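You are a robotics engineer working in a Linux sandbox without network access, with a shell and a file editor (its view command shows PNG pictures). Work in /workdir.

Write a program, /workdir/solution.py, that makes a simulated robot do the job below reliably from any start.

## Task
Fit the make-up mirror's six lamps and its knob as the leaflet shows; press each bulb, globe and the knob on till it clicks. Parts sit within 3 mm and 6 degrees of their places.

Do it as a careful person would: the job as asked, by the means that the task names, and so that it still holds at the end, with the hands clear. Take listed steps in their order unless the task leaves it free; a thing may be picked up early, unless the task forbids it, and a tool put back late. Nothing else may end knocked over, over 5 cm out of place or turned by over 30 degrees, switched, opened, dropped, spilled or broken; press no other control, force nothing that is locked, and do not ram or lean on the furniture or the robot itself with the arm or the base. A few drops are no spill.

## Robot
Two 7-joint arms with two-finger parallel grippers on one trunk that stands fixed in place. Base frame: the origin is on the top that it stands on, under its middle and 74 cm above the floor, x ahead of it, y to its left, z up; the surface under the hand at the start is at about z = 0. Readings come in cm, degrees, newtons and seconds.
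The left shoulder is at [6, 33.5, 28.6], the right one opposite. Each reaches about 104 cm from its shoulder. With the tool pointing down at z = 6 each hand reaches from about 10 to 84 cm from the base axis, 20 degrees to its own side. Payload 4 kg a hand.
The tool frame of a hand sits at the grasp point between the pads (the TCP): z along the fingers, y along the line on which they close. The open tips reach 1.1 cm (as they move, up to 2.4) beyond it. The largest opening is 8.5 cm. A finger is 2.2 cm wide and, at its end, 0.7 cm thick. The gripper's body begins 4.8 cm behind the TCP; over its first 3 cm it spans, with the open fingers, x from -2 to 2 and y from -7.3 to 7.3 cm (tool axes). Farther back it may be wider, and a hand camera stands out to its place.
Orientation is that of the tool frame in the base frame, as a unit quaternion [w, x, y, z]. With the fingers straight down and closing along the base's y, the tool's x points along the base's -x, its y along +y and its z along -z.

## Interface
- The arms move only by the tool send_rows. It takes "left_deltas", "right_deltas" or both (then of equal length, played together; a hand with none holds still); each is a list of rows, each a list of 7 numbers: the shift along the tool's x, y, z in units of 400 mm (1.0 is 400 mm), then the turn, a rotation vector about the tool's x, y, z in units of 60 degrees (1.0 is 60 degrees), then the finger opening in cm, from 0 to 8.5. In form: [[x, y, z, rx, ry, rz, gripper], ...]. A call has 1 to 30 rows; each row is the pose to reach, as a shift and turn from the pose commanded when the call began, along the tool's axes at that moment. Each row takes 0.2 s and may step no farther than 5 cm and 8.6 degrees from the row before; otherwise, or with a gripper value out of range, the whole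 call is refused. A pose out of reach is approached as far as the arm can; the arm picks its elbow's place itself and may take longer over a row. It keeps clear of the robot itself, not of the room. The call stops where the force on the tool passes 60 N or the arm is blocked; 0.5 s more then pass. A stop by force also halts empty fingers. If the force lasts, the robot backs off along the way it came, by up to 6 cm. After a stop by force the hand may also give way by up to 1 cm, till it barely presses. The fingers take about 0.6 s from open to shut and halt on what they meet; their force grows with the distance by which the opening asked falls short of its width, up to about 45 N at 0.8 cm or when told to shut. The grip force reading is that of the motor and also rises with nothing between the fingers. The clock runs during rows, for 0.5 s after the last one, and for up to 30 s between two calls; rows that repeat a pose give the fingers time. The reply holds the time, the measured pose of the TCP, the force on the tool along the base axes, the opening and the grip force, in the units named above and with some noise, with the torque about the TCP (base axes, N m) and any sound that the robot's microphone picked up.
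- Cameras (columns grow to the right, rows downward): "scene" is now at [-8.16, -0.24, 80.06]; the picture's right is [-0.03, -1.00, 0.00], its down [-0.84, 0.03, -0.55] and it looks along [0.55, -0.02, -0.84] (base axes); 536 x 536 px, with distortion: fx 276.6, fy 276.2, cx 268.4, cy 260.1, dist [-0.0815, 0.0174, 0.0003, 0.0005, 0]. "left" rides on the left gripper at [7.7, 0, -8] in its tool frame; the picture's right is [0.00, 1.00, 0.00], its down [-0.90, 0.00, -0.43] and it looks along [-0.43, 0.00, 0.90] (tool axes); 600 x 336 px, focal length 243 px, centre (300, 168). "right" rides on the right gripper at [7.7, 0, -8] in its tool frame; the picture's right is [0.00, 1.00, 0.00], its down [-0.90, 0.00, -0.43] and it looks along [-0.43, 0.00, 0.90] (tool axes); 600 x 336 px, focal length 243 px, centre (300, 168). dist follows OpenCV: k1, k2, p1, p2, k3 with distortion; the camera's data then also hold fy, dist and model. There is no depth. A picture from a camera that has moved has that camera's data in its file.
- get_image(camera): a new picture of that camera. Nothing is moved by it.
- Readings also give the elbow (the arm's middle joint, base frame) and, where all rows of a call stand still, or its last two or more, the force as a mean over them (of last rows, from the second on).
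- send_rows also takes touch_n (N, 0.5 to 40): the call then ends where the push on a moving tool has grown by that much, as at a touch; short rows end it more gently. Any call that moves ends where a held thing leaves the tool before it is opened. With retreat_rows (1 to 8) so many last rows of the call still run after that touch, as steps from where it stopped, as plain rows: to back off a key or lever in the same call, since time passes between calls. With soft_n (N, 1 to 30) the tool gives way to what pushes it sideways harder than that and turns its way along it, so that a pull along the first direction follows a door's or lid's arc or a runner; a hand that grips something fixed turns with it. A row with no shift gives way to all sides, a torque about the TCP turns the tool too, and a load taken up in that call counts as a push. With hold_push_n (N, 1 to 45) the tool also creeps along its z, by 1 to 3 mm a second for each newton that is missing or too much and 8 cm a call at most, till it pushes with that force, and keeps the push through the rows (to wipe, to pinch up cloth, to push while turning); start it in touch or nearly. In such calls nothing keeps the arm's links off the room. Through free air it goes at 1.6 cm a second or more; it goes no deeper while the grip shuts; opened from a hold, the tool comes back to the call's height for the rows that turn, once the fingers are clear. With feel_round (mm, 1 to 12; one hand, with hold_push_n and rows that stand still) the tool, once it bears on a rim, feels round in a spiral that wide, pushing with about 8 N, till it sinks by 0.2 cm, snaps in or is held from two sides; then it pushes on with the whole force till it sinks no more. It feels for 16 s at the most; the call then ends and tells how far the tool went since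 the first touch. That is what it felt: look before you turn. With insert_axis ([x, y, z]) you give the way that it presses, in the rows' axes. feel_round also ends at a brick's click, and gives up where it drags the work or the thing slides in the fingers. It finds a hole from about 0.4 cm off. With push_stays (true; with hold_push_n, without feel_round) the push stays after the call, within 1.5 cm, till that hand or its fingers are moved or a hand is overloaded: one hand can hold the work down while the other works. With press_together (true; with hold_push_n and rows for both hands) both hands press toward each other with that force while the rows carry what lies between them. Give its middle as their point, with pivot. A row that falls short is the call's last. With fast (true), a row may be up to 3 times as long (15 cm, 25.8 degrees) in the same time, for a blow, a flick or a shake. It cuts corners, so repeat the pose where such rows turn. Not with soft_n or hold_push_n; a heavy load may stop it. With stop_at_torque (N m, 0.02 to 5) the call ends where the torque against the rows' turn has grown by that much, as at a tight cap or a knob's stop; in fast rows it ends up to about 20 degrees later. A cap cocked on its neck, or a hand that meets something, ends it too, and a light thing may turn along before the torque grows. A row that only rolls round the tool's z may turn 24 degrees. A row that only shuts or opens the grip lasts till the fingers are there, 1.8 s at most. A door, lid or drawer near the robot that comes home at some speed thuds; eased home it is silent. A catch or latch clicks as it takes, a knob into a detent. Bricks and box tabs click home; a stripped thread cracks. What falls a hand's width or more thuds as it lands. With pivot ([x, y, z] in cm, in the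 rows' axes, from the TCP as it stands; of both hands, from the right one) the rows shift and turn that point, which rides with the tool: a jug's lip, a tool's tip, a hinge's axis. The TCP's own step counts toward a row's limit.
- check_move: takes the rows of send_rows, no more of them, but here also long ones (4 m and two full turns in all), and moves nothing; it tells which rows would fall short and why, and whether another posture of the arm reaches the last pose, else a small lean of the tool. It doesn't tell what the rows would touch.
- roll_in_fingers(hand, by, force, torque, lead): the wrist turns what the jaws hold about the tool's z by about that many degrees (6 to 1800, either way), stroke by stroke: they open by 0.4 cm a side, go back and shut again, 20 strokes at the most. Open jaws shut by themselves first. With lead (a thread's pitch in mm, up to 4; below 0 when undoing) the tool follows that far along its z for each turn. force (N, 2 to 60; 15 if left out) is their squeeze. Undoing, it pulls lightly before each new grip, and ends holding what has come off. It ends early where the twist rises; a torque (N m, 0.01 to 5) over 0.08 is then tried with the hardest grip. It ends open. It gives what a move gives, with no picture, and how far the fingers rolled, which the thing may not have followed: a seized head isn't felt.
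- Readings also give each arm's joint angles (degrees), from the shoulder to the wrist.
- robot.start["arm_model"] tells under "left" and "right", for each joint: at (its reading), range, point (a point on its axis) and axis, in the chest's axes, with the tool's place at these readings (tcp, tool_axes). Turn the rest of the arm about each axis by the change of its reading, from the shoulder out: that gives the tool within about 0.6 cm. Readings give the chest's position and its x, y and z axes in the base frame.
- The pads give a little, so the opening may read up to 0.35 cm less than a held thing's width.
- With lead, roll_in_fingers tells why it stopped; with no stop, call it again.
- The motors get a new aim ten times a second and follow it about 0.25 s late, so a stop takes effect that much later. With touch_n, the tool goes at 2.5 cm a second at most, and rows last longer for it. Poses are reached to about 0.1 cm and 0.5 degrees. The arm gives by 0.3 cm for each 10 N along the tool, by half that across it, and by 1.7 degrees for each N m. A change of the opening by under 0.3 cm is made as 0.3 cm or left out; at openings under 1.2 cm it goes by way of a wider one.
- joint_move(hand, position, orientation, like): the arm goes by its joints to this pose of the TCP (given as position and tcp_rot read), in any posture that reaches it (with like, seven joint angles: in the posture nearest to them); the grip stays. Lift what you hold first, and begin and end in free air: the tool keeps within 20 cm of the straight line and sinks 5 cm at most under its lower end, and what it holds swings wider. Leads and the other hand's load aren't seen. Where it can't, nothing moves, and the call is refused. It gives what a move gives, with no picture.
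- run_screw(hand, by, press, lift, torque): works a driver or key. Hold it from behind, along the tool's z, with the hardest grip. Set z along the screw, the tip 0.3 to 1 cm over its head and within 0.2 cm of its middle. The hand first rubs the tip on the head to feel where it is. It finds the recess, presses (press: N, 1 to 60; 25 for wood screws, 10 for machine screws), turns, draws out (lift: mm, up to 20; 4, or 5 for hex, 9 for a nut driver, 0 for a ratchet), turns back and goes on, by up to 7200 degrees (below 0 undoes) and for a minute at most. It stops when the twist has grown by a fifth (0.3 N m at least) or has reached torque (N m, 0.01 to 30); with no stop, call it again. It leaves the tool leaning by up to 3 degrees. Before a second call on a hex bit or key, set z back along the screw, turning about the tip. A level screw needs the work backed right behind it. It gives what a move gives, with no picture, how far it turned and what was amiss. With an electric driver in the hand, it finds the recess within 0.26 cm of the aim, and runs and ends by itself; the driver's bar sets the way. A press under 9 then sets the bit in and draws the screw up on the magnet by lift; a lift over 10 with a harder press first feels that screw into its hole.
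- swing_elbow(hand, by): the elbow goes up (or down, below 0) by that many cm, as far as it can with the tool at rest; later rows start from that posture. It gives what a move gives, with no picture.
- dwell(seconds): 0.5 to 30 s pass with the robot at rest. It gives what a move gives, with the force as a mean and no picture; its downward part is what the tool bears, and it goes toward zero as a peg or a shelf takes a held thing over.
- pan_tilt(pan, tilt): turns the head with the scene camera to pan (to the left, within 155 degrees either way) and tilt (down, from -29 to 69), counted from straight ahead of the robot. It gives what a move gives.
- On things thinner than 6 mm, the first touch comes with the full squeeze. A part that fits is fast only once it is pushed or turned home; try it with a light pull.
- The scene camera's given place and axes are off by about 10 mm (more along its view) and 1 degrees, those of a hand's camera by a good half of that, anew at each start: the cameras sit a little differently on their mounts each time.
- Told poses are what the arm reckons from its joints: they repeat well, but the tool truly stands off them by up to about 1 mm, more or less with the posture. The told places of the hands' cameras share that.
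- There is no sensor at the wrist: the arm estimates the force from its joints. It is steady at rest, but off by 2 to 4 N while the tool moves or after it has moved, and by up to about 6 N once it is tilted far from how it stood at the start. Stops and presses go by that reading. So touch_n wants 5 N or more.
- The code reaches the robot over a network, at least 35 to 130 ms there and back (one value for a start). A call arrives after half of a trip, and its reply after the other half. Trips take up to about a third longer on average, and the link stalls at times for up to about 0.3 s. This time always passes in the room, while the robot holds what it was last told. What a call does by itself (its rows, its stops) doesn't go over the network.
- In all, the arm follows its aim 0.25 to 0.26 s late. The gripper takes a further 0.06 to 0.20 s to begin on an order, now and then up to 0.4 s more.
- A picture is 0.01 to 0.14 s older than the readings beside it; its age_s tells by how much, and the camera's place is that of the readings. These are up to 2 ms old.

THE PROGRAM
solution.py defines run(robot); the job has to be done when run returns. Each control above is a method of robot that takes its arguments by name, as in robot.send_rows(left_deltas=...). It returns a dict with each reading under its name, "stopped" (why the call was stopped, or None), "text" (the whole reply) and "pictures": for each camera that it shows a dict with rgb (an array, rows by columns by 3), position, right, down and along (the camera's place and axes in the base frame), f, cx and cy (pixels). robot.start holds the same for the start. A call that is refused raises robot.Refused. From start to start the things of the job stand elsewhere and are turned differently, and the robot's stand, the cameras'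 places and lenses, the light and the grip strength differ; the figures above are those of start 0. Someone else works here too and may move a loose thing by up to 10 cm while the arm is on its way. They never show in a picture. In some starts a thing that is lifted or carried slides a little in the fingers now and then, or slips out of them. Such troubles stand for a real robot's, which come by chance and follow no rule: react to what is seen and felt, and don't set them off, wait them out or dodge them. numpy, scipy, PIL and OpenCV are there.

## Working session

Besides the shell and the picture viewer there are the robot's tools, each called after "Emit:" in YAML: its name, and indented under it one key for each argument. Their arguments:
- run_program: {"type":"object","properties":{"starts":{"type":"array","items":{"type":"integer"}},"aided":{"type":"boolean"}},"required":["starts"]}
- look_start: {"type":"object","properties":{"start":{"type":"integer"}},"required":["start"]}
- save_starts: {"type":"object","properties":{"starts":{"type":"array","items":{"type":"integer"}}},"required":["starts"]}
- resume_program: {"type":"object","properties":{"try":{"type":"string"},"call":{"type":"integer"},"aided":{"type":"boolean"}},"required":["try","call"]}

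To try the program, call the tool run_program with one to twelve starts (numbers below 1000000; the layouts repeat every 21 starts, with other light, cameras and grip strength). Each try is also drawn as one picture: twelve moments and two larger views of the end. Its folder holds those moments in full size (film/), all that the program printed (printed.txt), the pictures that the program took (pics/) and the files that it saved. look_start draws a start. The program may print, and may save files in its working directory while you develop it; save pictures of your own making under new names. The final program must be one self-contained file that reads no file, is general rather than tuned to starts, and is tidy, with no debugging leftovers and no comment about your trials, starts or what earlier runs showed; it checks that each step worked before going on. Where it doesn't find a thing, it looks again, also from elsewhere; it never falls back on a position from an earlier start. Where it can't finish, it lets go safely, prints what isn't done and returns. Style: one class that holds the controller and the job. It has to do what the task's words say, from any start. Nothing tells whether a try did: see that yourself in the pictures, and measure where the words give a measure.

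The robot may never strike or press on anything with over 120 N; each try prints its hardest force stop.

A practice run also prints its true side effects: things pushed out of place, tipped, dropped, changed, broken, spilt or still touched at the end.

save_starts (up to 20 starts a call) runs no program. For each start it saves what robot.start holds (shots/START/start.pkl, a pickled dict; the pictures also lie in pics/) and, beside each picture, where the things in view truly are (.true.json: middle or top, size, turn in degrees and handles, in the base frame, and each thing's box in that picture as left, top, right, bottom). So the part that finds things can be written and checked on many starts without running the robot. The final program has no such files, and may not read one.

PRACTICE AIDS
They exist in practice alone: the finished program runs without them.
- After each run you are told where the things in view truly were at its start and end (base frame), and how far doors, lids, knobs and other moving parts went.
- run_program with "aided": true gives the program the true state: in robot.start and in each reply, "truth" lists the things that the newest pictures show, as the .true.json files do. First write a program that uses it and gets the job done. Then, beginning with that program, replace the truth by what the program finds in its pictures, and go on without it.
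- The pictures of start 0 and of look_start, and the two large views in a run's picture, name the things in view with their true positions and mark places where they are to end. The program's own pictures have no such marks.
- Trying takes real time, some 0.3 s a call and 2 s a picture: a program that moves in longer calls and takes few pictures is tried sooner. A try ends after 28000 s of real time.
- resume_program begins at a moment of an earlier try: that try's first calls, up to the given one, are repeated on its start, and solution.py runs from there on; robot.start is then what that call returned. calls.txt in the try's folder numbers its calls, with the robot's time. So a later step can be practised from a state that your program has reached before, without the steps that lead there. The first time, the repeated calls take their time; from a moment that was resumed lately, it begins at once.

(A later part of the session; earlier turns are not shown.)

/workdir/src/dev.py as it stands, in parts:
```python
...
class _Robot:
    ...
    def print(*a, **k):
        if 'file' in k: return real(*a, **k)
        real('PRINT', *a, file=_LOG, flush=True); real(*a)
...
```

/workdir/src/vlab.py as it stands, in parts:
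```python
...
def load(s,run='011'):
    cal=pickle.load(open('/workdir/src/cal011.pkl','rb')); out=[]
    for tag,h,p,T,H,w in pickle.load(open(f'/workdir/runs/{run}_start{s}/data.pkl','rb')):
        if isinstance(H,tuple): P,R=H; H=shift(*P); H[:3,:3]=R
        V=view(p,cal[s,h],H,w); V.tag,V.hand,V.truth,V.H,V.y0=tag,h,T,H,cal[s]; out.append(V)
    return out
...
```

```bash
cd /workdir && sed -n 420,1000p src/core.py
```

```text
                if not self.send(hand, poses[first:first + 20]):
                    raise RuntimeError(f'the {hand} arm was stopped: {self.reading["stopped"]}')
            miss = inv(start) @ self.tool(hand)
            if norm(miss[:3, 3]) < 0.3 and norm(rotation_vector(miss)) < 1.5:
                self.aim[hand] = start @ shift(*0.3 * miss[:3, 3]) @ turn(*0.3 * rotation_vector(miss))
                return
            self.aim[hand], goals = self.tool(hand), goals[-1:]
        raise RuntimeError(f'the {hand} arm fell short of its goal')

    def feel(self, hand, goal, step=0.5, touch=7):
        """Goes slowly toward the goal. Tells whether it touched something on the way."""
        poses, _ = self.line(hand, self.aim[hand], goal, 0, step)
        for first in range(0, len(poses), 30):
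            if not self.send(hand, poses[first:first + 30], touch_n=touch):
                return True
        return False

    def grip(self, hand, opening):
        self.opening[hand] = opening
        self.send(hand, [self.aim[hand]] * 2)

    def let_go(self, hand):
        part, self.held[hand] = self.held[hand], None
        self.grip(hand, part.width + 1.3)

    def raised(self, hand, pose):
        """The pose, lifted until the hand and what it holds pass over everything."""
        tallest = max([6.0] + [KINDS[kind].home + KINDS[kind].height for kind in KINDS if self.fitted[kind]])
        points, part = hand_points(self.opening[hand]), self.held[hand]
        if part:
            points = np.r_[points, apply(part.grip, envelope(part.kind))]
        return shift(z=max(0, tallest + 1.3 - apply(pose, points)[:, 2].min())) @ pose

    def travel(self, hand, goal, opening=None):
        """Goes up, over and to the raised goal; beside the leaflet it only slides along x."""
        if opening is not None:
            self.opening[hand] = opening
        start, goal = self.raised(hand, self.aim[hand]), self.raised(hand, goal)
        out, back = (shift(max(0, 35 - pose[0, 3])) @ pose for pose in (start, goal))
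        stops = [start, out, back] if norm((goal - start)[:2, 3]) > 3 or norm(goal - start) > 3 else [start]
        self.move(hand, *[a for a, b in zip(stops, stops[1:] + [goal]) if norm(a - b) > 0.01], goal)

    def park(self, hand):
        """Takes the hand out of the other's way, with the elbow up."""
        place = downward(44, 48 * SIDE[hand], 24, 90 * SIDE[hand])
        if norm(self.aim[hand] - place) > 1:
            self.travel(hand, place)
            if abs(self.reading[hand + '_joint angles'][2]) > 25:
                self.reading = self.robot.swing_elbow(hand=hand, by=25)

    # ------------------------------------------------------------ finding things

    def look(self, hand):
        picture = self.robot.get_image(camera=hand)['pictures'][hand]
        told = shift(*picture['position'])
        told[:3, :3] = Rotation.from_matrix(np.c_[picture['right'], picture['down'], picture['along']]).as_matrix()
        view = Record(rgb=picture['rgb'], maps=colour_maps(picture['rgb']), told=told, camera=told @ self.mount[hand],
                      focal=picture['f'], centre=np.array([picture['cx'], picture['cy']]),
                      free=np.ones(picture['rgb'].shape[:2], np.float32))
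        for piece in finger_pieces(self.width(hand)):
            hide(view, apply(self.tool(hand), piece))
        if self.held[hand]:
            hide(view, apply(self.tool(hand) @ self.held[hand].grip, envelope(self.held[hand].kind)))
        return view

    def look_from(self, hand, x, y, z, yaw, tilt=0):
        """Takes a picture from a place in the mirror's frame; y and yaw count toward the hand's side."""
        self.travel(hand, self.mirror @ downward(x, y * SIDE[hand], z, yaw * SIDE[hand]) @ turn(y=tilt))
        return self.look(hand)

    def find_mirror(self, hand):
        """Finds the pink frame in front of the robot, from more places if need be."""
        views = []
        for x, y, yaw in ((44, 0, 180), (46, 8, 90), (46, 2, 270), (50, 14, 180)):
            self.travel(hand, downward(x, y * SIDE[hand], 28, yaw * SIDE[hand]) @ turn(y=10))
            views.append(self.look(hand))
            pose, _ = locate(views, 'mirror', [shift(47) @ turn(z=angle) for angle in (-12, 0, 12)], 18, gap=1.5)
            pose, score = locate(views, 'mirror', [pose], 3, gap=1.5)
            if score > 0.6:
                self.mirror = pose
                return
        raise RuntimeError('the mirror was not found')

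    def calibrate(self, hand):
        """Finds how the camera sits on its mount, and the mirror's exact place, from the sockets' slots."""
        sightings = []
        places = ((0, 8, 22, 180), (0, 8, 14, 270), (-4, 14, 12, 180), (0, 17, 12, 90), (0, 14, 24, 90),
                  (0, 11, 12, 250), (4, 12, 13, 160), (0, 14, 14, 110))
        for count, place in enumerate(places, 1):
            view = self.look_from(hand, *place)
            pixels = find_slots(view)
            for socket in SOCKETS + UP * SOCKET_TOP:
                gaps = norm(on_level(view, pixels, SOCKET_TOP) - apply(self.mirror, socket), axis=1)
                if (gaps < 2.5).any():
                    sightings.append((view, socket, pixels[gaps.argmin()]))
            if count < 5:
                continue

            def poses(x):
                return shift(*x[:3]) @ turn(*x[3:6]), self.mirror @ shift(*x[6:8]) @ turn(z=x[8])

            def misses(x):
                mount, mirror = poses(x)
                return np.concatenate([0.2 * x[:6]] + [project(view, apply(mirror, socket), view.told @ mount) - pixel
                                                       for view, socket, pixel in sightings])

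            fit = least_squares(misses, np.zeros(9), loss='soft_l1', f_scale=0.4)
            fit = least_squares(misses, fit.x, loss='cauchy', f_scale=0.4)
            if (norm(fit.fun[6:].reshape(-1, 2), axis=1) < 0.8).sum() >= max(13, 0.7 * len(sightings)):
                self.mount[hand], self.mirror = poses(fit.x)
                return
        raise RuntimeError(f'the {hand} camera did not see the sockets well enough')

    def survey(self, hand, thorough=False):
        """Looks over the hand's side of the table and lists the loose parts on it anew."""
        self.park(OTHER[hand])
        side = SIDE[hand]
        places = [(-4, y, 24, 90, 10) for y in (27, 38, 49)]
        if thorough:
            places += [(x, y, 22, 180, 15) for x, y in ((4, 48), (-11, 48), (-11, 28), (4, 28))]
        views = [self.look_from(hand, *place) for place in places]
        if hand not in self.trays:
            views.append(self.look_from(hand, -8, 20, 24, 90, 10))
            tray, score = locate(views, 'tray', [self.mirror @ shift(y=32.5 * side)], 10, gap=1)
            self.trays[hand] = locate(views, 'tray', [tray], 1)[0] if score > 0.5 else None
            corner, score = locate(views, 'leaflet corner', [self.mirror @ shift(-20, 17 * side)], 12, gap=0.8)
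            self.leaflet[hand] = corner if score > 0.25 else None
        area = lattice(np.arange(-36, 20, 0.25), side * np.arange(18, 62, 0.25), [0]).reshape(224, 176, 3)
        self.parts = [part for part in self.parts if side * (part.pose - self.mirror)[1, 3] < 0]
        self.parts += self.search(views, apply(self.mirror, area))

    def search(self, views, area):
        """The loose parts that the views show in an area."""
        for view in views:
            hide(view, apply(self.mirror, lattice(range(-14, 15, 4), range(-18, 19, 4), [0, FRAME_TOP])))
            for kind in KINDS:
                for seat in self.fitted[kind]:
                    hide(view, apply(self.seat(kind, seat), envelope(kind)))
            for corner in self.leaflet.values():
                if corner is not None:
                    steps = np.concatenate([lattice([-x], [-5, 0, 5], [0, 1.37 * x]) for x in range(20)])
                    hide(view, apply(corner, steps))
        area[..., 2] = self.floor(area)
        guesses = []
        for name in SPOTS:
            for spot in find_spots(views, name, area):
                poses = [shift(*spot)]
                if name == 'lying bulb':
                    poses = [shift(*spot + 0.8 * UP) @ turn(z=yaw) @ turn(y=90) @ shift(z=-2.8)
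                             for yaw in range(0, 360, 15)]
                elif name == 'bulb':
                    tray = self.trays['left' if spot[1] > self.mirror[1, 3] else 'right']
                    poses = [shift(*spot + 0.1 * UP) @ turn(*rotation_vector(self.mirror if tray is None else tray))]
                guesses.append((name, *locate(views, name, poses, 0.5)))
        parts = []
        for name, pose, _ in sorted(guesses, key=lambda guess: -guess[2]):
            score = contrast(views, SHAPES[name], pose, np.zeros((1, 3)), 0.25)[0]
            kind = name.split()[-1]
            middle = apply(pose, UP * KINDS[kind].height / 2) * [1, 1, 0]
            if score > 0.55 and distance(middle, [part_solid(part.kind, part.pose) for part in parts]) > 0.3:
                parts.append(Record(kind=kind, name=name, pose=pose, score=score, tries=0))
                for view in views:
                    hide(view, apply(pose, envelope(kind)))
        return parts

    def floor(self, points):
        """The height of the surface under the points."""
        height = np.zeros(np.shape(points)[:-1])
        tops = [(tray, 15, 10.5, TRAY_FLOOR) for tray in self.trays.values() if tray is not None]
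        for pose, half_x, half_y, top in tops + [(self.mirror, 14, 18, FRAME_TOP)]:
            inside = (abs(apply(inv(pose), points)[..., :2]) < [half_x, half_y]).all(-1)
            height = np.where(inside, top, height)
        return height

    def seat(self, kind, seat):
        """The pose of a part that is fitted."""
        place = SPINDLE if kind == 'knob' else SOCKETS[seat]
        return self.mirror @ shift(*place + UP * KINDS[kind].home) @ turn(z=90)

    def obstacles(self, but=None):
        solids = [solid(self.mirror @ shift(z=FRAME_TOP - 0.4), 14, 18), solid(shift(z=-0.4), 200, 200)]
        solids += [solid(self.mirror @ shift(*socket + UP * SOCKET_TOP), radius=1.2) for socket in SOCKETS]
        solids += [solid(shift(*self.shoulder(hand) + 8 * UP), radius=7) for hand in SIDE]
        for hand, tray in self.trays.items():
            if tray is not None:
                solids += [solid(tray @ shift(14.75 * k, 0, TRAY_RIM), 0.3, 10.5) for k in (1, -1)]
                solids += [solid(tray @ shift(0, 10.25 * k, TRAY_RIM), 15, 0.3) for k in (1, -1)]
                for x in (-10.5, -3, 4.5):
                    solids.append(solid(tray @ shift(x, -7.2 * SIDE[hand], 1.5), radius=1.1))
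                    solids.append(solid(tray @ shift(x, 6.4 * SIDE[hand], 1.0), radius=0.85))
        for hand, corner in self.leaflet.items():
            if corner is not None:
                board = corner @ shift(-9.65, -6 * SIDE[hand], 13.25) @ turn(y=54) @ shift(z=0.5)
                solids.append(solid(board, 16.5, 11.5))
        solids += [part_solid(kind, self.seat(kind, seat)) for kind in KINDS for seat in self.fitted[kind]]
        return solids + [part_solid(part.kind, part.pose) for part in self.parts if part is not but]

    # ------------------------------------------------------------ taking and putting down

    def grasps(self, part, style):
        """Ways to take a part, as records of the tool's pose, the opening, the width and a cost."""
        spec, foot, found = KINDS[part.kind], part.pose[:3, 3], []

        def offer(point, yaw, pitch, lean, width, spare, cost):
            pose = downward(*point, yaw) @ turn(y=pitch) @ turn(x=lean)
            low = 1.1 * abs(pose[2, 0]) + (width / 2 + spare + 0.75) * abs(pose[2, 1])
            pose = shift(z=max(0, self.floor(point) + 0.2 + low - point[2])) @ pose @ shift(z=-fingertip(width))
            found.append(Record(pose=pose, opening=width + 2 * spare, width=width,
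                                cost=cost + 0.2 * np.hypot(pitch, lean) + 4 * (0.7 - spare)))

        if part.name == part.kind:
            blade = rotation_vector(part.pose)[2]
            for yaw, pitch, hold, spare in product(range(0, 360, 15), (0, -18, 18), spec.holds, (0.7, 0.35)):
                cost = 5 * (hold - spec.holds[0]) + 2 * (part.kind == 'bulb' and yaw % 180 != 90)
                offer(foot + UP * hold, blade + yaw, pitch, 0, 2 * spec.radius, spare, cost)
            return found
        heading, under = np.degrees(np.arctan2(part.pose[1, 2], part.pose[0, 2])), UP * spec.radius
        if style == 'blade':
            for hold, spare in product((0.35, 0.62), (0.7, 0.45)):
                point = apply(part.pose, UP * (BLADE_LENGTH - 1.25)) - under + UP * hold
                offer(point, heading, 0, 0, BLADE_THICKNESS, spare, hold)
            return found
        tilts = (0, -12, 12, -24, 24)
        for yaw, pitch, lean, along, hold in product((0, 180), tilts, tilts, (1.4, 2.2, 3.0, 3.7), (0.2, 0.6)):
            point = apply(part.pose, UP * along) - under + UP * hold
            offer(point, heading + yaw, pitch, lean, 2 * spec.radius, 0.3, abs(along - 2.2) + 3 * hold)
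        for yaw, pitch in product((90, 270), tilts):
            point = apply(part.pose, UP * spec.height / 2) - under + UP * 0.25
            offer(point, heading + yaw, pitch, 0, spec.height, 0.35, 5)
        return found

    def choose(self, hand, options, obstacles):
        """The option with the best mix of room for the hand, ease for the arm and its own cost."""
        now = self.posture(hand, self.aim[hand])[2]
        costs = np.array([option.cost + self.strain(hand, option.pose) + self.strain(hand, shift(z=7) @ option.pose)
                          + 0.004 * abs(self.posture(hand, option.pose)[2] - now) for option in options])
        options = [option for option, cost in zip(options, costs) if cost < np.inf]
        if not options:
            return None
        bodies = {(opening, width): np.r_[hand_points(opening), finger_pieces(width)[0], finger_pieces(width)[1]]
                  for opening, width in {(option.opening, option.width) for option in options}}
        points = np.array([apply(option.pose, bodies[option.opening, option.width]) for option in options])
        room = distance(points, obstacles).min(1)
        costs = np.where(room > 0.05, costs[costs < np.inf] + 25 * np.clip(0.6 - room, 0, 1), np.inf)
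        return options[costs.argmin()] if costs.min() < np.inf else None

    def plan_grasp(self, hand, part, style):
        options = self.grasps(part, style)
        for option in options:
            option.cost += 3 * min(part.tries, 1) * self.chance.random()
        return self.choose(hand, options, self.obstacles(but=part))

    def sight(self, hand, part):
        """The part's pose, measured anew from where the hand stands."""
        view, top = self.look(hand), apply(part.pose, envelope(part.kind))[:, 2].max()
        for other in self.parts:
            points = apply(other.pose, envelope(other.kind))
< truncated lines 258-271 >
...ip)
        over = apply(part.pose, envelope(part.kind))[:, 2].max() + 0.7 - apply(pose, UP * fingertip(grasp.width))[2]
        self.move(hand, self.raised(hand, pose))
        if self.feel(hand, shift(z=over) @ pose):
            raise RuntimeError(f'something is in the way of the {part.kind}')
        part.pose = self.sight(hand, part)
        pose = part.pose @ inv(grip)
        self.move(hand, shift(z=over) @ pose)
        if self.feel(hand, pose, step=0.35) and self.aim[hand][2, 3] > pose[2, 3] + 0.2:
            raise RuntimeError(f'the fingers did not get down beside the {part.kind}')
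        if norm((self.sight(hand, part) - part.pose)[:2, 3]) > 0.5:
            raise RuntimeError(f'the {part.kind} has moved')
        self.parts = [other for other in self.parts if other is not part]
        self.grip(hand, max(0, grasp.width - 0.9))
        part.width, part.grip = self.width(hand), inv(self.tool(hand)) @ part.pose
        part.grip[1, 3] = grip[1, 3]
        if grasp.width == BLADE_THICKNESS and abs(part.width - BLADE_WIDTH) < 0.15:
            part.grip = grip @ turn(z=90)
        elif abs(part.width - grasp.width + 0.03) > 0.25:
            self.grip(hand, grasp.opening)
            raise RuntimeError(f'the fingers did not close properly on the {part.kind}')
        self.held[hand] = part
        self.move(hand, self.raised(hand, self.aim[hand]))

    def place_for(self, hand, poses):
        """The best tool pose that brings the held part to one of the poses."""
        part = self.held[hand]
        options = [Record(pose=pose @ inv(part.grip), opening=part.width + 1.3, width=part.width, cost=0)
                   for pose in poses]
        best = self.choose(hand, options, self.obstacles())
        if best is None:
            raise RuntimeError(f'the {hand} hand cannot put the {part.kind} there')
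        return best.pose

    def set_down(self, hand, within=()):
        """Puts the held part on a free spot that the named hands reach too; a bulb is laid down."""
        part = self.held[hand]
        spots = apply(self.mirror, lattice(range(-12, 13), [*range(-50, -21), *range(22, 51)], [0]))
        spots[:, 2] = self.floor(spots)
        room = distance(spots + 0.3 * UP, self.obstacles()[:1] + self.obstacles()[2:])
        strain = [sum(self.strain(arm, downward(*spot + 12 * UP, 180)) for arm in {hand, *within}) for spot in spots]
        away = norm(spots - self.aim[hand][:3, 3], axis=1)
        spot = spots[np.argmin(3 * np.clip(5.5 - room, 0, None) + strain + 0.03 * away)]
        if part.kind != 'bulb':
            lie = np.eye(4)
        elif abs(part.grip[2, 2]) > 0.7:
            lie = shift(z=0.45) @ turn(x=40)
        else:
            lie = shift(z=0.8) @ turn(y=90) @ shift(z=-2)
            lie = max((lie @ turn(z=roll) for roll in (0, 90, 180, 270)), key=lambda p: -(p @ inv(part.grip))[2, 2])
        pose = self.place_for(hand, [shift(*spot) @ turn(z=yaw) @ lie for yaw in range(60, 121, 15)]
                              + [shift(*spot) @ turn(z=-yaw) @ lie for yaw in range(60, 121, 15)])
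        self.travel(hand, pose)
        self.feel(hand, shift(z=0.8) @ pose)
        self.feel(hand, shift(z=-0.1) @ pose, step=0.15, touch=5)
        self.let_go(hand)
        self.move(hand, self.raised(hand, self.aim[hand]))

    def hand_over(self, giver):
        """Passes a bulb that is pinched by its blade to the other hand, which takes it end on."""
        taker, part, side = OTHER[giver], self.held[giver], SIDE[giver]
        meeting = shift(44, self.mirror[1, 3] + 30 * side, 17) @ turn(x=45 * side) @ turn(z=-90 * side)
        bulb = max((meeting @ turn(z=roll) for roll in (0, 90, 180, 270)),
                   key=lambda pose: (pose @ inv(part.grip))[:3, 2] @ meeting[:3, 0])
        self.travel(giver, bulb @ inv(part.grip))
        depth = KINDS['bulb'].holds[0] + fingertip(1.5)
        take = min((meeting @ downward(0, 0, depth, yaw) for yaw in (90, -90)),
                   key=lambda pose: abs(self.posture(taker, pose)[2]))
        self.travel(taker, take @ shift(z=-10), 3.0)
        self.move(taker, take @ shift(z=-3.5))
        if self.feel(taker, take):
            raise RuntimeError('the bulb was in the way of the taking hand')
        self.grip(taker, 0)
        if abs(self.width(taker) - 1.52) > 0.25:
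            self.grip(taker, 3.0)
            self.move(taker, take @ shift(z=-10))
            raise RuntimeError('the taking hand missed the bulb')
        self.let_go(giver)
        part.width, part.grip = self.width(taker), inv(take) @ bulb
        self.held[taker] = part
        self.move(giver, self.aim[giver] @ shift(z=-7))
        self.park(giver)

    # ------------------------------------------------------------ fitting

    def foot(self, hand):
        """The height of the held part's foot."""
        return (self.tool(hand) @ self.held[hand].grip)[2, 3]

    def seat_offset(self, hand, kind, seat):
        """How far the seat is seen from where it was thought to be, or None where it isn't seen."""
        view = self.look(hand)
        if kind in ('collar', 'bulb'):
            offsets = on_level(view, find_slots(view), SOCKET_TOP) - apply(self.mirror, SOCKETS[seat] + UP * SOCKET_TOP)
            offsets = offsets[norm(offsets, axis=1) < 0.9]
            return offsets[norm(offsets, axis=1).argmin()] if len(offsets) else None
        if kind == 'globe':
            pose, score = locate([view], 'bulb', [self.seat('bulb', seat)], 0.75)
            return (pose - self.seat('bulb', seat))[:3, 3] if score > 0.5 else None
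        return np.zeros(3)

    def line_up(self, hand, kind, seat):
        """The tool pose that puts the held part home, from a fresh look at its seat."""
        for attempt in range(3):
            spins = (0, 180) if kind == 'bulb' else range(0, 360, 15)
            pose = self.place_for(hand, [self.seat(kind, seat) @ turn(z=spin) for spin in spins])
            self.travel(hand, shift(z=3 + attempt) @ pose @ shift(-3.5 - attempt))
            offset = self.seat_offset(hand, kind, seat)
            if offset is not None:
                if norm(offset) > 0.25:
                    self.mirror = shift(*offset) @ self.mirror
                return shift(*offset) @ pose
            if attempt == 1:
                self.find_mirror(hand)
        raise RuntimeError(f'the seat of the {kind} was not seen')

    def insert(self, hand, kind, seat):
        """Lowers the held part into its seat, feeling for the way in where it meets the rim."""
        spec = KINDS[kind]
        inside, above = spec.entry - 0.45, shift(z=spec.entry - spec.home + 0.5)
        for attempt in range(2):
            home = self.line_up(hand, kind, seat)
            self.move(hand, self.raised(hand, home))
            self.feel(hand, above @ home)
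            self.feel(hand, shift(z=-0.25) @ home, step=0.15, touch=6)
            if self.foot(hand) > inside and kind == 'bulb':
                self.roll_in(hand, inside)
            if self.foot(hand) > inside:
                self.send(hand, [self.aim[hand]] * 3, hold_push_n=10, feel_round=4 + 2 * attempt)
            if self.foot(hand) < inside:
                return
            self.move(hand, self.raised(hand, self.aim[hand]))
        raise RuntimeError(f'the {kind} would not go in')

    def roll_in(self, hand, inside):
        """Turns a bulb that stands on its socket to and fro until its blade drops into the slot."""
        start = shift(z=-0.6) @ self.aim[hand]
        for angle in (*range(0, 31, 5), *range(25, -31, -5), *range(-25, 1, 5)):
            self.send(hand, [start @ turn(z=angle)])
            if self.foot(hand) < inside + 0.15:
                self.feel(hand, shift(z=-0.7) @ self.aim[hand], step=0.15, touch=6)
                return
        self.send(hand, [shift(z=0.6) @ start])

    def touch_top(self, hand, kind, place, opening):
        """Sets the fingertips on a part that sits in its seat. Tells how far it stands proud."""
        spec = KINDS[kind]
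        pose = shift(*place[:2], spec.home + spec.height + fingertip(opening)) @ self.level(hand)
        self.move(hand, shift(z=max(0, pose[2, 3] + 1.8 - self.aim[hand][2, 3])) @ self.aim[hand], shift(z=1.8) @ pose)
        self.grip(hand, opening)
        if not self.feel(hand, shift(z=0.6) @ pose, touch=6) and not self.feel(hand, shift(z=-0.7) @ pose, 0.15, 5):
            raise RuntimeError(f'the {kind} is not in its seat')
        return self.tool(hand)[2, 3] - pose[2, 3]

    def level(self, hand):
        """The hand's turn about the vertical, with the fingers straight down."""
        return downward(0, 0, 0, np.degrees(np.arctan2(-self.aim[hand][0, 1], self.aim[hand][1, 1])))

    def press(self, hand, limit):
        """Pushes straight down, harder step by step, until there is a click or the force is reached."""
        contact, rest, clicks = self.tool(hand), self.force(hand), self.clicks
        inward = unit((self.shoulder(hand) - contact[:3, 3])[:2])
        for _ in range(10):
            push = self.force(hand) - rest
            if self.clicks > clicks or push[2] > limit:
                break
            drift = (self.tool(hand) - contact)[:2, 3] - 0.015 * push[:2]
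            if not self.send(hand, [shift(*0.1 * inward - 0.7 * drift, -0.45) @ self.aim[hand]] * 2):
                break
        self.move(hand, shift(z=2) @ contact)

    def fit(self, hand, kind, seat):
        """Brings the held part into its seat and presses it home."""
        clicks = self.clicks
        self.insert(hand, kind, seat)
        place = (self.tool(hand) @ self.held[hand].grip)[:3, 3]
        self.let_go(hand)
        for _ in range(3):
            if self.clicks > clicks and kind != 'collar':
                break
            proud = self.touch_top(hand, kind, place, 3.1 if kind == 'collar' else 0)
            if kind == 'collar' and proud < 0.3:
                break
            self.press(hand, 10 if kind == 'collar' or proud > 0.6 else 47)
        else:
            if self.clicks == clicks or kind == 'collar':
                self.parts.append(Record(kind=kind, name=kind, pose=self.seat(kind, seat), score=1, tries=0))
                raise RuntimeError(f'the {kind} did not go home')
        self.fitted[kind].add(seat)
        self.move(hand, self.raised(hand, self.aim[hand]))

    # ------------------------------------------------------------ the job

    def open_seats(self, kind):
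        """The seats that are ready for such a part and still lack it."""
        ready = {'collar': range(6), 'bulb': self.fitted['collar'], 'globe': self.fitted['bulb'], 'knob': [0]}[kind]
        return [seat for seat in ready if seat not in self.fitted[kind]]

    def route(self, part, seat):
        """The cost of bringing a part to a seat, and the hand that should pick it up."""
        def effort(hand, point):
            strain = self.strain(hand, downward(max(point[0], 38), point[1], 14, 180))
            return min(10 * strain, 500) + 0.2 * max(0, -SIDE[hand] * (point[1] - self.mirror[1, 3]))

        start, goal = part.pose[:3, 3], self.seat(part.kind, seat)[:3, 3]
        passed = part.name == 'lying bulb'
        return min((effort(hand, start) + effort(OTHER[hand] if passed else hand, goal), hand) for hand in SIDE)

    def next_move(self, kind):
        """Shares the parts out among the seats, and fits or frees the one that is most in need."""
        seats = self.open_seats(kind)
        parts = sorted((part for part in self.parts if part.kind == kind), key=lambda part: -part.score)[:len(seats)]
        routes = [[self.route(part, seat) for seat in seats] for part in parts]
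        costs = [[cost + 0.002 * norm((part.pose - self.seat(kind, seat))[:2, 3]) ** 2
                  for seat, (cost, _) in zip(seats, row)] for part, row in zip(parts, routes)]
        pairs = [(parts[i], seats[j], *routes[i][j]) for i, j in zip(*linear_sum_assignment(costs))]
        pairs.sort(key=lambda pair: (pair[2] < 8, self.aim[pair[3]][2, 3] > 20, -abs(pair[2])))
        for part, seat, cost, hand in pairs:
            grasp = self.plan_grasp(hand, part, 'blade') if cost < 500 else None
            if grasp:
                self.park(OTHER[hand])
                self.pick(hand, part, grasp)
                if part.name == 'lying bulb':
                    self.hand_over(hand)
                    hand = OTHER[hand]
                return self.fit(hand, kind, seat)
        part, _, cost, _ = pairs[0]
        hand = 'left' if part.pose[1, 3] > self.mirror[1, 3] else 'right'
        for thing in sorted(self.parts, key=lambda thing: norm((thing.pose - part.pose)[:3, 3]))[:4]:
            grasp = self.plan_grasp(hand, thing, 'body')
            if grasp:
                self.park(OTHER[hand])
                self.pick(hand, thing, grasp)
                self.set_down(hand, SIDE if cost >= 500 else ())
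                return self.survey(hand)
        raise RuntimeError(f'there is no room to take the {kind}')

    def recover(self):
        """Puts down what the hands hold and lifts them clear."""
        for hand in sorted(SIDE, key=lambda hand: self.held[hand] is not None):
            try:
                if self.held[hand]:
                    self.set_down(hand)
                self.park(hand)
            except (RuntimeError, self.robot.Refused) as trouble:
                print('while clearing the hands:', trouble)

    def fit_all(self, kind):
        stale, searches = [], 0
        for _ in range(len(self.open_seats(kind)) + 14):
            if not self.open_seats(kind):
                return
            try:
                while stale:
                    self.survey(stale.pop(), thorough=searches > 0)
                if any(part.kind == kind for part in self.parts):
                    self.next_move(kind)
                elif searches < 2:
                    stale, searches = list(SIDE), searches + 1
                else:
                    return
            except (RuntimeError, self.robot.Refused) as trouble:
                print('trying again:', trouble)
                self.recover()
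                stale = list(SIDE)

    def run(self):
        try:
            for hand in ('right', 'left'):
                self.park(OTHER[hand])
                self.park(hand)
                if self.mirror is None:
                    self.find_mirror(hand)
                self.calibrate(hand)
                self.survey(hand)
            for kind in KINDS:
                self.fit_all(kind)
        except (RuntimeError, self.robot.Refused) as trouble:
            print('giving up:', trouble)
        self.recover()
        missing = {kind: (1 if kind == 'knob' else 6) - len(self.fitted[kind]) for kind in KINDS}
        undone = ', '.join(f'{count} x {kind}' for kind, count in missing.items() if count)
        print(f'not fitted: {undone}' if undone else 'all six lamps and the knob are fitted')


def run(robot):
    MirrorFitter(robot).run()
```

```bash
cd /workdir && sed -n 672,695p src/core.py; cat src/dev.py; cat src/rv.py; cat src/offl.py; cat st.py; cat cx.py; cat /tmp/t2.py; cat /tmp/t5.py
```

```text
    def sight(self, hand, part):
        """The part's pose, measured anew from where the hand stands."""
        view, top = self.look(hand), apply(part.pose, envelope(part.kind))[:, 2].max()
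        for other in self.parts:
            points = apply(other.pose, envelope(other.kind))
            if points[:, 2].max() > top + 0.5:
                hide(view, points)
        pose, score = locate([view], part.name, [part.pose], 0.75)
        if score < 0.4:
            raise RuntimeError(f'the {part.kind} is not where it was')
        return pose

    def pick(self, hand, part, grasp):
        """Takes a part, watching it all the way down."""
        part.tries += 1
        grip = inv(grasp.pose) @ part.pose
        self.travel(hand, grasp.pose, grasp.opening)
        part.pose = self.sight(hand, part)
        pose = part.pose @ inv(grip)
        over = apply(part.pose, envelope(part.kind))[:, 2].max() + 0.7 - apply(pose, UP * fingertip(grasp.width))[2]
        self.move(hand, self.raised(hand, pose))
        if self.feel(hand, shift(z=over) @ pose):
            raise RuntimeError(f'something is in the way of the {part.kind}')
        part.pose = self.sight(hand, part)


# ================================================================ development wrapper
import pickle, time, traceback, functools
np.set_printoptions(precision=2, suppress=True, linewidth=250)
_LOG = open('log.txt', 'w')
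_DATA = []
def log(*a): print(*a, file=_LOG, flush=True)
def _mid(kind, pose): return apply(pose, UP * KINDS[kind].height / 2)
def _desc(p): return '%s(%.1f,%.1f,%.1f)%.2f' % (p.name, *_mid(p.kind, p.pose), p.score)
def _true(reply, kind, c):
    L = [t for t in (reply.get('truth') or []) if kind in t['name']]
    if not L: return ''
    t = min(L, key=lambda t: norm(np.array(t['centre']) - c))
    return 'TRUE-est %s tilt %s yaw %s' % (np.array(t['centre']) - c, t.get('tilt'), t.get('yaw'))
class _Robot:
    def __init__(s, robot):
        s.r = robot; s.start = robot.start; s.Refused = robot.Refused; s.n = 0; s.m = None; s.last = robot.start; s.pics = 0
    def __getattr__(s, name):
        def call(**k):
            s.n += 1
            try: r = getattr(s.r, name)(**k)
            except s.Refused as e:
                log('#%d REFUSED' % s.n, name, e); raise
            s.last = r
            say = ' | '.join(l for l in r.get('text', '').split('\n') if l and not l.startswith(('left_', 'right_', 'chest', 'head', 't:', 'left joints', 'right joints', 'truth')))
            say = say.replace("the force on the tool changed by as much as was asked; the commanded pose now lies on the row's line, as far along as the tool got", 'TOUCH')[:300]
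            if name == 'get_image':
                s.pics += 1; h = k['camera']; m = s.m
                if h in SIDE:
                    p = dict(r['pictures'][h]); p.pop('rgb'); part = m.held[h]
                    _DATA.append(dict(n=s.n, k=s.pics, hand=h, pic=p, tool=m.tool(h), width=m.width(h), mount=m.mount[h].copy(), truth=r.get('truth'), stack=list(_STACK),
                                      held=part and (part.kind, part.grip.copy()), mirror=m.mirror))
                    log('  #%d pic %d' % (s.n, s.pics), h, *(('HELD', part.kind, 'tool x', m.tool(h)[:3, 0], _true(r, part.kind, _mid(part.kind, m.tool(h) @ part.grip))) if part else ()))
            else:
                h = k.get('hand') or ('left' if 'left_deltas' in k else 'right')
                w, x, y, z = r[h + '_tcp_rot']; R = Rotation.from_quat([x, y, z, w])
                e = ''
                if name == 'send_rows':
                    row = np.array(k[h + '_deltas'][-1]); G = s.m.aim[h] @ shift(*row[:3] * 40) @ turn(*row[3:6] * 60)
                    e = 'n%d err %s %s' % (len(k[h + '_deltas']), np.array(r[h + '_position']) - G[:3, 3], np.round((R * Rotation.from_matrix(G[:3, :3]).inv()).as_rotvec(degrees=True), 1))
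                log('  #%d %.1f' % (s.n, r['t']), name if name != 'send_rows' else '', h[0], np.array(r[h + '_position']), e, 'F', np.round(r[h + '_wrist_force']).astype(int), 'w', r[h + '_gripper_width'],
                    'j', np.round(r[h + '_joint angles']).astype(int)[[2, 5, 6]], {a: b for a, b in k.items() if 'deltas' not in a} or '', say)
            return r
        return call
_STACK = []
def _trace(name):
    f = getattr(MirrorFitter, name)
    @functools.wraps(f)
    def g(self, *a, **k):
        def show(x):
            if isinstance(x, Record): return _desc(x) if hasattr(x, 'kind') else 'grasp(%s open %.1f tilt %.0f)' % (x.pose[:3, 3], x.opening, np.degrees(np.arccos(min(1, -x.pose[2, 2])))) if hasattr(x, 'opening') else ''
            if isinstance(x, np.ndarray): return str(x[:3, 3] if x.shape == (4, 4) else x)
            if isinstance(x, tuple): return ' '.join(map(show, x))
            return '%.2f' % x if isinstance(x, float) else str(x)
        log('>' * (len(_STACK) + 1), name, *map(show, a)); _STACK.append(name)
        try: r = f(self, *a, **k)
        except Exception as e:
            log('!!', name, repr(e)); raise
        finally: _STACK.pop()
        if name == 'survey': log('   parts', len(self.parts), *map(_desc, self.parts), '\n   trays', *[show(t) for t in self.trays.values()], 'leaflet', *[show(t) for t in self.leaflet.values()])
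        elif name == 'calibrate': log('   mount', self.mount[a[0]][:3, 3], rotation_vector(self.mount[a[0]]), 'mirror', self.mirror[:2, 3], rotation_vector(self.mirror)[2].round(2))
        elif name == 'sight': log('   = moved', (r - a[1].pose)[:2, 3], 'turned %.1f' % norm(rotation_vector(r @ inv(a[1].pose))), _true(self.robot.last, a[1].kind, _mid(a[1].kind, r)))
        elif r is not None: log('   =', name, show(r))
        return r
    setattr(MirrorFitter, name, g)
for _n in TRACED:
    if hasattr(MirrorFitter, _n): _trace(_n)
def run(robot):
    global print
    real = print
    def print(*a, **k):
        if 'file' in k: return real(*a, **k)
        real('PRINT', *a, file=_LOG, flush=True); real(*a)
    r = _Robot(robot); m = r.m = MirrorFitter(r)
    try: m.run()
    except Exception:
        log(traceback.format_exc()); real(traceback.format_exc()[-400:])
    pickle.dump(_DATA, open('data.pkl', 'wb'))
    real('t', m.reading['t'], 'calls', r.n, 'clicks', m.clicks)
import sys,glob,os; sys.path.insert(0,'/workdir/src'); sys.path.insert(0,'/workdir')
from offl import *
from PIL import Image, ImageDraw
class Run:
    def __init__(s,d):
        if not os.path.isdir(d): d='/workdir/runs/'+d
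        s.d=d; s.start=int(d.split('start')[-1])
        s.files=[f for f in sorted(glob.glob(d+'/pics/*.png'),key=lambda f:int(os.path.basename(f).split('_')[0])) if not os.path.basename(f).startswith('000')]
        s.D={e['k']:e for e in pickle.load(open(d+'/data.pkl','rb'))} if os.path.exists(d+'/data.pkl') else {}
    def rgb(s,k): return np.array(Image.open(s.files[k-1]).convert('RGB'))
    def fitter(s): return MirrorFitter(Fake(pickle.load(open(f'/workdir/shots/{s.start%21}/start.pkl','rb'))))
    def view(s,k,m=None,held=False):
        e=s.D[k]; m=m or s.fitter(); m.mount[e['hand']]=e['mount']; m.mirror=e['mirror']
        m.held[e['hand']]=Record(kind=e['held'][0],grip=e['held'][1]) if held and e['held'] else None
        return mkview(m,e['hand'],dict(e['pic'],rgb=s.rgb(k)),e['tool'],e['width'])
def sheet(ims,out,cols=3,scale=1,labels=None):
    ims=[Image.fromarray(i) if isinstance(i,np.ndarray) else i for i in ims]
    ims=[i.resize((int(i.width*scale),int(i.height*scale)),Image.LANCZOS) for i in ims]
    w,h=max(i.width for i in ims),max(i.height for i in ims); S=Image.new('RGB',(w*cols,h*-(-len(ims)//cols)))
    for n,i in enumerate(ims):
        if labels: ImageDraw.Draw(i).text((3,3),str(labels[n]),fill=(255,0,0))
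        S.paste(i,(n%cols*w,n//cols*h))
    S.save(out)
def overlay(view,shape,pose,zoom=4,half=(70,60),centre=None,img=None):
    c=project(view,apply(pose,np.concatenate([p[3] for p in shape])).mean(0)) if centre is None else centre
    x0=int(np.clip(c[0]-half[0],0,600-2*half[0])); y0=int(np.clip(c[1]-half[1],0,336-2*half[1]))
    src=view.rgb if img is None else img
    im=(src*(0.6+0.4*view.free[...,None])).astype(np.uint8)[y0:y0+2*half[1],x0:x0+2*half[0]]
    im=np.ascontiguousarray(cv2.resize(im,None,fx=zoom,fy=zoom,interpolation=cv2.INTER_CUBIC))
    for v,col,pts,nrm,sc in outlines([view],shape,pose):
        for p in (project(v,pts)-[x0,y0]+.5)*zoom: cv2.circle(im,(int(p[0]),int(p[1])),1,(255,0,0),-1)
    return im
if __name__=='__main__':
    r=Run(sys.argv[1]); ks=list(map(int,sys.argv[2:])); sheet([r.rgb(k) for k in ks],'/workdir/v/s.png',min(len(ks),2 if len(ks)<=4 else 3),1,ks)
import sys,pickle,time; sys.path.insert(0,'/workdir/src')
from core import *
import core
np.set_printoptions(precision=2,suppress=True,linewidth=200)
class Fake:
    Refused=ValueError
    def __init__(s,st): s.start=st
    def get_image(s,camera): return {'pictures':{camera:s.pic}}
def mkview(m,h,p,H,w):
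    if isinstance(H,tuple): P,R=H; H=shift(*P); H[:3,:3]=R
    q=Rotation.from_matrix(H[:3,:3]).as_quat()
    m.reading=dict(m.reading); m.reading[h+'_position']=H[:3,3]; m.reading[h+'_tcp_rot']=[q[3],*q[:3]]; m.reading[h+'_gripper_width']=w
    m.robot.pic=p; return m.look(h)
def desc(p):
    c=apply(p.pose,UP*KINDS[p.kind].height/2)
    return '%s(%.1f,%.1f,%.1f)%.2f'%(p.name,*c,p.score)
import sys,re,glob,numpy as np
for d in sorted(glob.glob('runs/%s_start*'%sys.argv[1]),key=lambda d:int(d.split('start')[1])):
    print('==',d)
    for n,l in enumerate(open(d+'/log.txt'),1):
        if 'HELD' in l and 'TRUE' in l:
            v=np.array(re.search(r'TRUE-est \[(.*?)\]',l).group(1).split(),float); t=float(re.search(r'tilt (\S+)',l).group(1))
            if np.abs(v).max()>.2 or t>2: print(n,l.strip()[:150])
        elif re.search('left the tool|thud|crack|feel_round|roll_in|REFUSED|out of reach|other arm|blocked|60 N',l): print(n,re.sub(r'err \[.*?\] \[.*?\]| j \[.*?\]','',l.strip())[:190])
import sys,re,glob
# usage: cx.py run from to   |  cx.py run f k (k-th failure: from the last top-level step on)
d=glob.glob('runs/%s'%sys.argv[1])[0]; L=open(d+'/log.txt').read().split('\n')
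def show(a,b):
    for n in range(a,b):
        l=L[n]
        if l.startswith('>> sight') or (l.startswith('!!') and L[n-1].startswith('!!')): continue
        l=re.sub(r' j \[.*?\]|stops so far.*?N|; the commanded pose.*|np.float64','',l); l=re.sub(r'\s+',' ',l).replace('[ ','[').replace("{'touch_n': ","{t").replace('stopped in row','stop')
        print(n+1,l[:200])
if sys.argv[2]=='f':
    F=[n for n,l in enumerate(L) if l.startswith('PRINT trying')]
    for k in sys.argv[3:]:
        b=F[int(k)]; a=max(n for n in range(b) if L[n].startswith('> pick')); show(a,b); print()
else: show(int(sys.argv[2])-1,int(sys.argv[3]))
import sys; sys.path.insert(0,'/workdir/src')
from offl import *
cal=pickle.load(open('src/cal011.pkl','rb'))
for s in (1,2,3,5,7):
    m=MirrorFitter(Fake(pickle.load(open(f'shots/{s}/start.pkl','rb'))))
    D=pickle.load(open(f'runs/011_start{s}/data.pkl','rb'))
    v=[mkview(m,h,p,H,w) for tag,h,p,T,H,w in D[1:2]]
    pose,_=locate(v,'mirror',[shift(47)@turn(z=a) for a in(-12,0,12)],18,gap=1.5); pose,sc=locate(v,'mirror',[pose],3,gap=1.5); print(s,'mirror',pose[:2,3],rotation_vector(pose),sc)
    m.mirror=shift(47,cal[s]); m.park=lambda h:None
    for hand in SIDE:
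        m.mount[hand]=cal[s,hand]
        L=[e for e in D if e[1]==hand and e[0]=='survey']+[e for e in D if e[1]==hand and e[0]=='cal'][:1]
        it=iter(L); m.look_from=lambda h,*a:(lambda e:mkview(m,h,e[2],e[4],e[5]))(next(it))
        t=time.time(); m.survey(hand); print('  ',hand,'%.1fs'%(time.time()-t),'tray',m.trays[hand][:2,3],'leaf',m.leaflet[hand] is not None and (m.leaflet[hand][:2,3]+[0,5*SIDE[hand]],rotation_vector(m.leaflet[hand])[2].round(1)))
    print('  ',len(m.parts),' '.join(desc(p) for p in sorted(m.parts,key=lambda p:p.name)))
    for p in m.parts:
        h='left' if p.pose[1,3]>cal[s] else 'right'
        if h=='right' and p.name!='lying bulb': continue
        keep=m.parts; m.parts=[q for q in keep if list(KINDS).index(q.kind)>=list(KINDS).index(p.kind)]
        t=time.time(); g=m.plan_grasp(h,p,'blade'); st=''
        if g is None: g=m.plan_grasp(h,p,'body'); st='BODY'
        if g: 
            room=distance(apply(g.pose,hand_points(g.opening)),m.obstacles(but=p)).min()
            if room<.55 or st or g.pose[2,2]>-.99: print('     ',desc(p),st,'room %.2f open %.1f z %.2f tilt %.0f'%(room,g.opening,g.pose[2,3],np.degrees(np.arccos(-g.pose[2,2]))),np.round(m.posture(h,g.pose)),'%.1fs'%(time.time()-t))
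        else: print('     ',desc(p),'NONE')
        m.parts=keep
# neck size of the globe, and in-hand fits against the truth
import sys,re; sys.path.insert(0,'/workdir/src')
from rv import *
def neck(r,h): return [('white',1,0,BALL),('white',1,0,rings((0,r),(h,r)))]
r=Run('017_start6'); ks=[k for k,e in r.D.items() if e['hand']=='right' and not e['stack']]
V=[r.view(k) for k in ks]
c=np.array([49.4,-37.6,2.9]); 
for nr in (1.3,1.4,1.5,1.6):
  for z0 in (-.1,0,.1):
    SHAPES['globe']=[('white',1,0,BALL),('white',1,0,rings((z0,nr),(1.4,nr)))]
    P=[shift(*c)@turn(z=y)@turn(y=90)@shift(z=-2.73) for y in range(0,360,20)]
    p,sc=locate(V,'globe',P,.5,FREE); p,sc=refine(V,SHAPES['globe'],p,FREE); print(nr,z0,round(sc,3),round(contrast(V,SHAPES['globe'],p,gap=.1)[0],3),apply(p,UP*2.725),p[:3,2])
SHAPES['globe']=[('white',1,0,BALL),('white',1,0,rings((0,1.45),(1.4,1.45)))]
from collections import defaultdict
E=defaultdict(list)
for s in (0,1,3,4,5,6,7,8,9,10,11,12):
    r=Run('015_start%d'%s); m=r.fitter()
    for k,e in r.D.items():
        if not e['held'] or 'seat_offset' not in e['stack']: continue
        kind,grip=e['held']; T=e['tool']; pose=T@grip; mid=apply(pose,UP*KINDS[kind].height/2)
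        t=[t for t in e['truth'] if kind in t['name'] and norm(t['centre']-mid)<1.6]
        if not t: continue
        true=(t[0]['centre']-mid)@T[:3,:3]
        v=r.view(k,m); ax=np.c_[T[:3,:3].T,np.zeros((3,3))]
        offs=lattice(np.arange(-.6,.61,.2),[0],np.arange(-1.4,.5,.2))@T[:3,:3].T
        sc=contrast([v],SHAPES[kind],pose,offs,.15)-.03*norm(offs,axis=1)
        p,score=refine([v],SHAPES[kind],shift(*offs[sc.argmax()])@pose,ax,.15)
        est=(apply(p,UP*KINDS[kind].height/2)-mid)@T[:3,:3]
        E[kind].append([*true,*est,score])
        if abs(true).max()>.2 or abs(est-true).max()>.3: print(s,k,kind,'true',true,'est',est,round(score,2),t[0]['tilt'])
for k,a in E.items():
    a=np.array(a); d=a[:,3:6]-a[:,:3]; perp=d[:,0]*.8+d[:,2]*.6; print(k,len(a),'err mean',d.mean(0),'sd',d.std(0),'perp',perp.mean().round(2),perp.std().round(2),'score',a[:,6].min().round(2),a[:,6].mean().round(2))
```

View /workdir/start0/pics/000_scene.png

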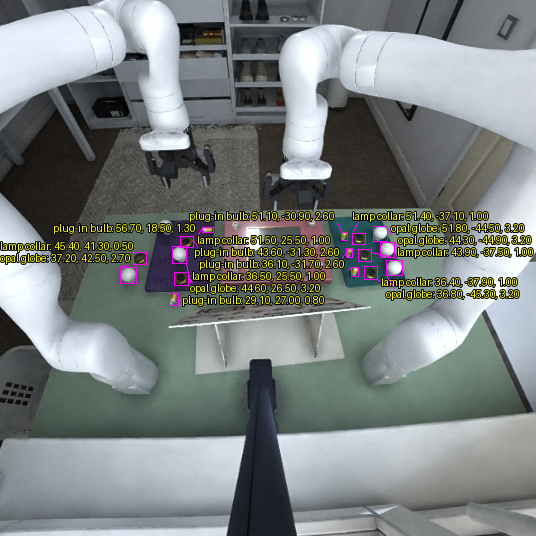

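```bash
cd /workdir && python3 - <<'E'
import json,glob
for s in range(21):
    T={}
    for f in glob.glob(f'shots/{s}/pics/*.true.json'):
        j=json.load(open(f)); L=j if isinstance(j,list) else j.get('things') or j
        for t in L:
            c=t.get('centre') or t.get('middle') or t.get('top')
            T[(t['name'],tuple(c))]=t
    if s==0: print(list(T.values())[:3])
    y0=[k[1][1] for k in T if 'mirror' in k[0]]
    print(s,'y0',y0,' '.join('(%.1f,%.1f,%.1f y%s t%s)'%(*k[1],t.get('yaw'),t.get('tilt')) for k,t in T.items() if 'bulb' in k[0] and k[1][2]<2))
E
ls runs | tail -30
```

```text
[{'name': 'lamp collar', 'centre': [36.4, -37.9, 1.0], 'size': [4.4, 4.4, 1.0], 'yaw': 93.0, 'tilt': 0, 'foot_top_z': [0.5, 1.5]}, {'name': 'lamp collar', 'centre': [43.9, -37.5, 1.0], 'size': [4.4, 4.4, 1.0], 'yaw': 93.0, 'tilt': 0, 'foot_top_z': [0.5, 1.5], 'box': [0, 93, 9, 115]}, {'name': 'lamp collar', 'centre': [51.4, -37.1, 1.0], 'size': [4.4, 4.4, 1.0], 'yaw': 93.0, 'tilt': 0, 'foot_top_z': [0.5, 1.5], 'box': [1, 131, 30, 154]}]
0 y0 [] (29.1,27.0,0.8 y75.0 t91) (56.7,18.5,1.3 y-172.0 t91)
1 y0 [] (34.3,22.5,1.3 y-149.0 t91) (53.0,17.1,1.3 y-107.0 t91)
2 y0 [] (55.1,20.5,1.3 y10.0 t91)
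3 y0 [] (20.8,21.7,0.8 y11.0 t91) (59.1,19.1,1.3 y109.0 t91)
4 y0 [] (26.8,34.1,0.8 y117.0 t91) (40.9,27.9,1.3 y-134.0 t91)
5 y0 [] (22.3,32.6,0.8 y155.0 t91) (48.3,24.3,1.3 y114.0 t91)
6 y0 [] (63.7,20.0,0.8 y12.0 t91)
7 y0 [] (29.2,-45.2,0.8 y-69.0 t91) (60.3,30.7,1.3 y-29.0 t91)
8 y0 [] (40.7,20.4,1.3 y-80.0 t91)
9 y0 [] (26.6,24.0,0.8 y167.0 t91) (55.3,20.0,1.3 y62.0 t91)
10 y0 [] (30.4,23.5,0.8 y146.0 t91) (33.8,34.5,1.3 y158.0 t91)
11 y0 [] (27.8,32.6,0.8 y149.0 t91) (45.9,30.8,1.3 y4.0 t91)
12 y0 [] (55.2,17.1,1.3 y-83.0 t91)
13 y0 [] (26.6,34.1,0.8 y154.0 t91) (58.3,31.2,1.3 y120.0 t91)
14 y0 [] (26.7,26.9,0.8 y-30.0 t91) (34.3,34.7,1.3 y3.0 t91)
15 y0 [] (33.4,34.6,1.3 y172.0 t91) (48.4,27.8,1.3 y-111.0 t91)
16 y0 [] (41.7,27.7,1.3 y-119.0 t91)
17 y0 [] (25.8,24.3,0.8 y144.0 t91) (60.6,18.6,1.3 y-171.0 t91)
18 y0 [] (29.2,22.8,0.8 y32.0 t91) (47.7,18.8,1.3 y74.0 t91)
19 y0 [] (23.5,27.9,0.8 y51.0 t91) (42.0,22.0,1.3 y118.0 t91)
20 y0 [] (28.2,28.7,0.8 y-165.0 t91) (55.8,24.1,1.3 y-135.0 t91)
009_start0
010_start0
011_start1
011_start2
011_start3
011_start4
011_start5
011_start7
012_start17
012_start2
012_start4
013_start2
014_start2
015_start0
015_start1
015_start10
015_start11
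015_start12
015_start3
015_start4
015_start5
015_start6
015_start7
015_start8
015_start9
016_start2
017_start11
017_start2
017_start6
017_start8
```

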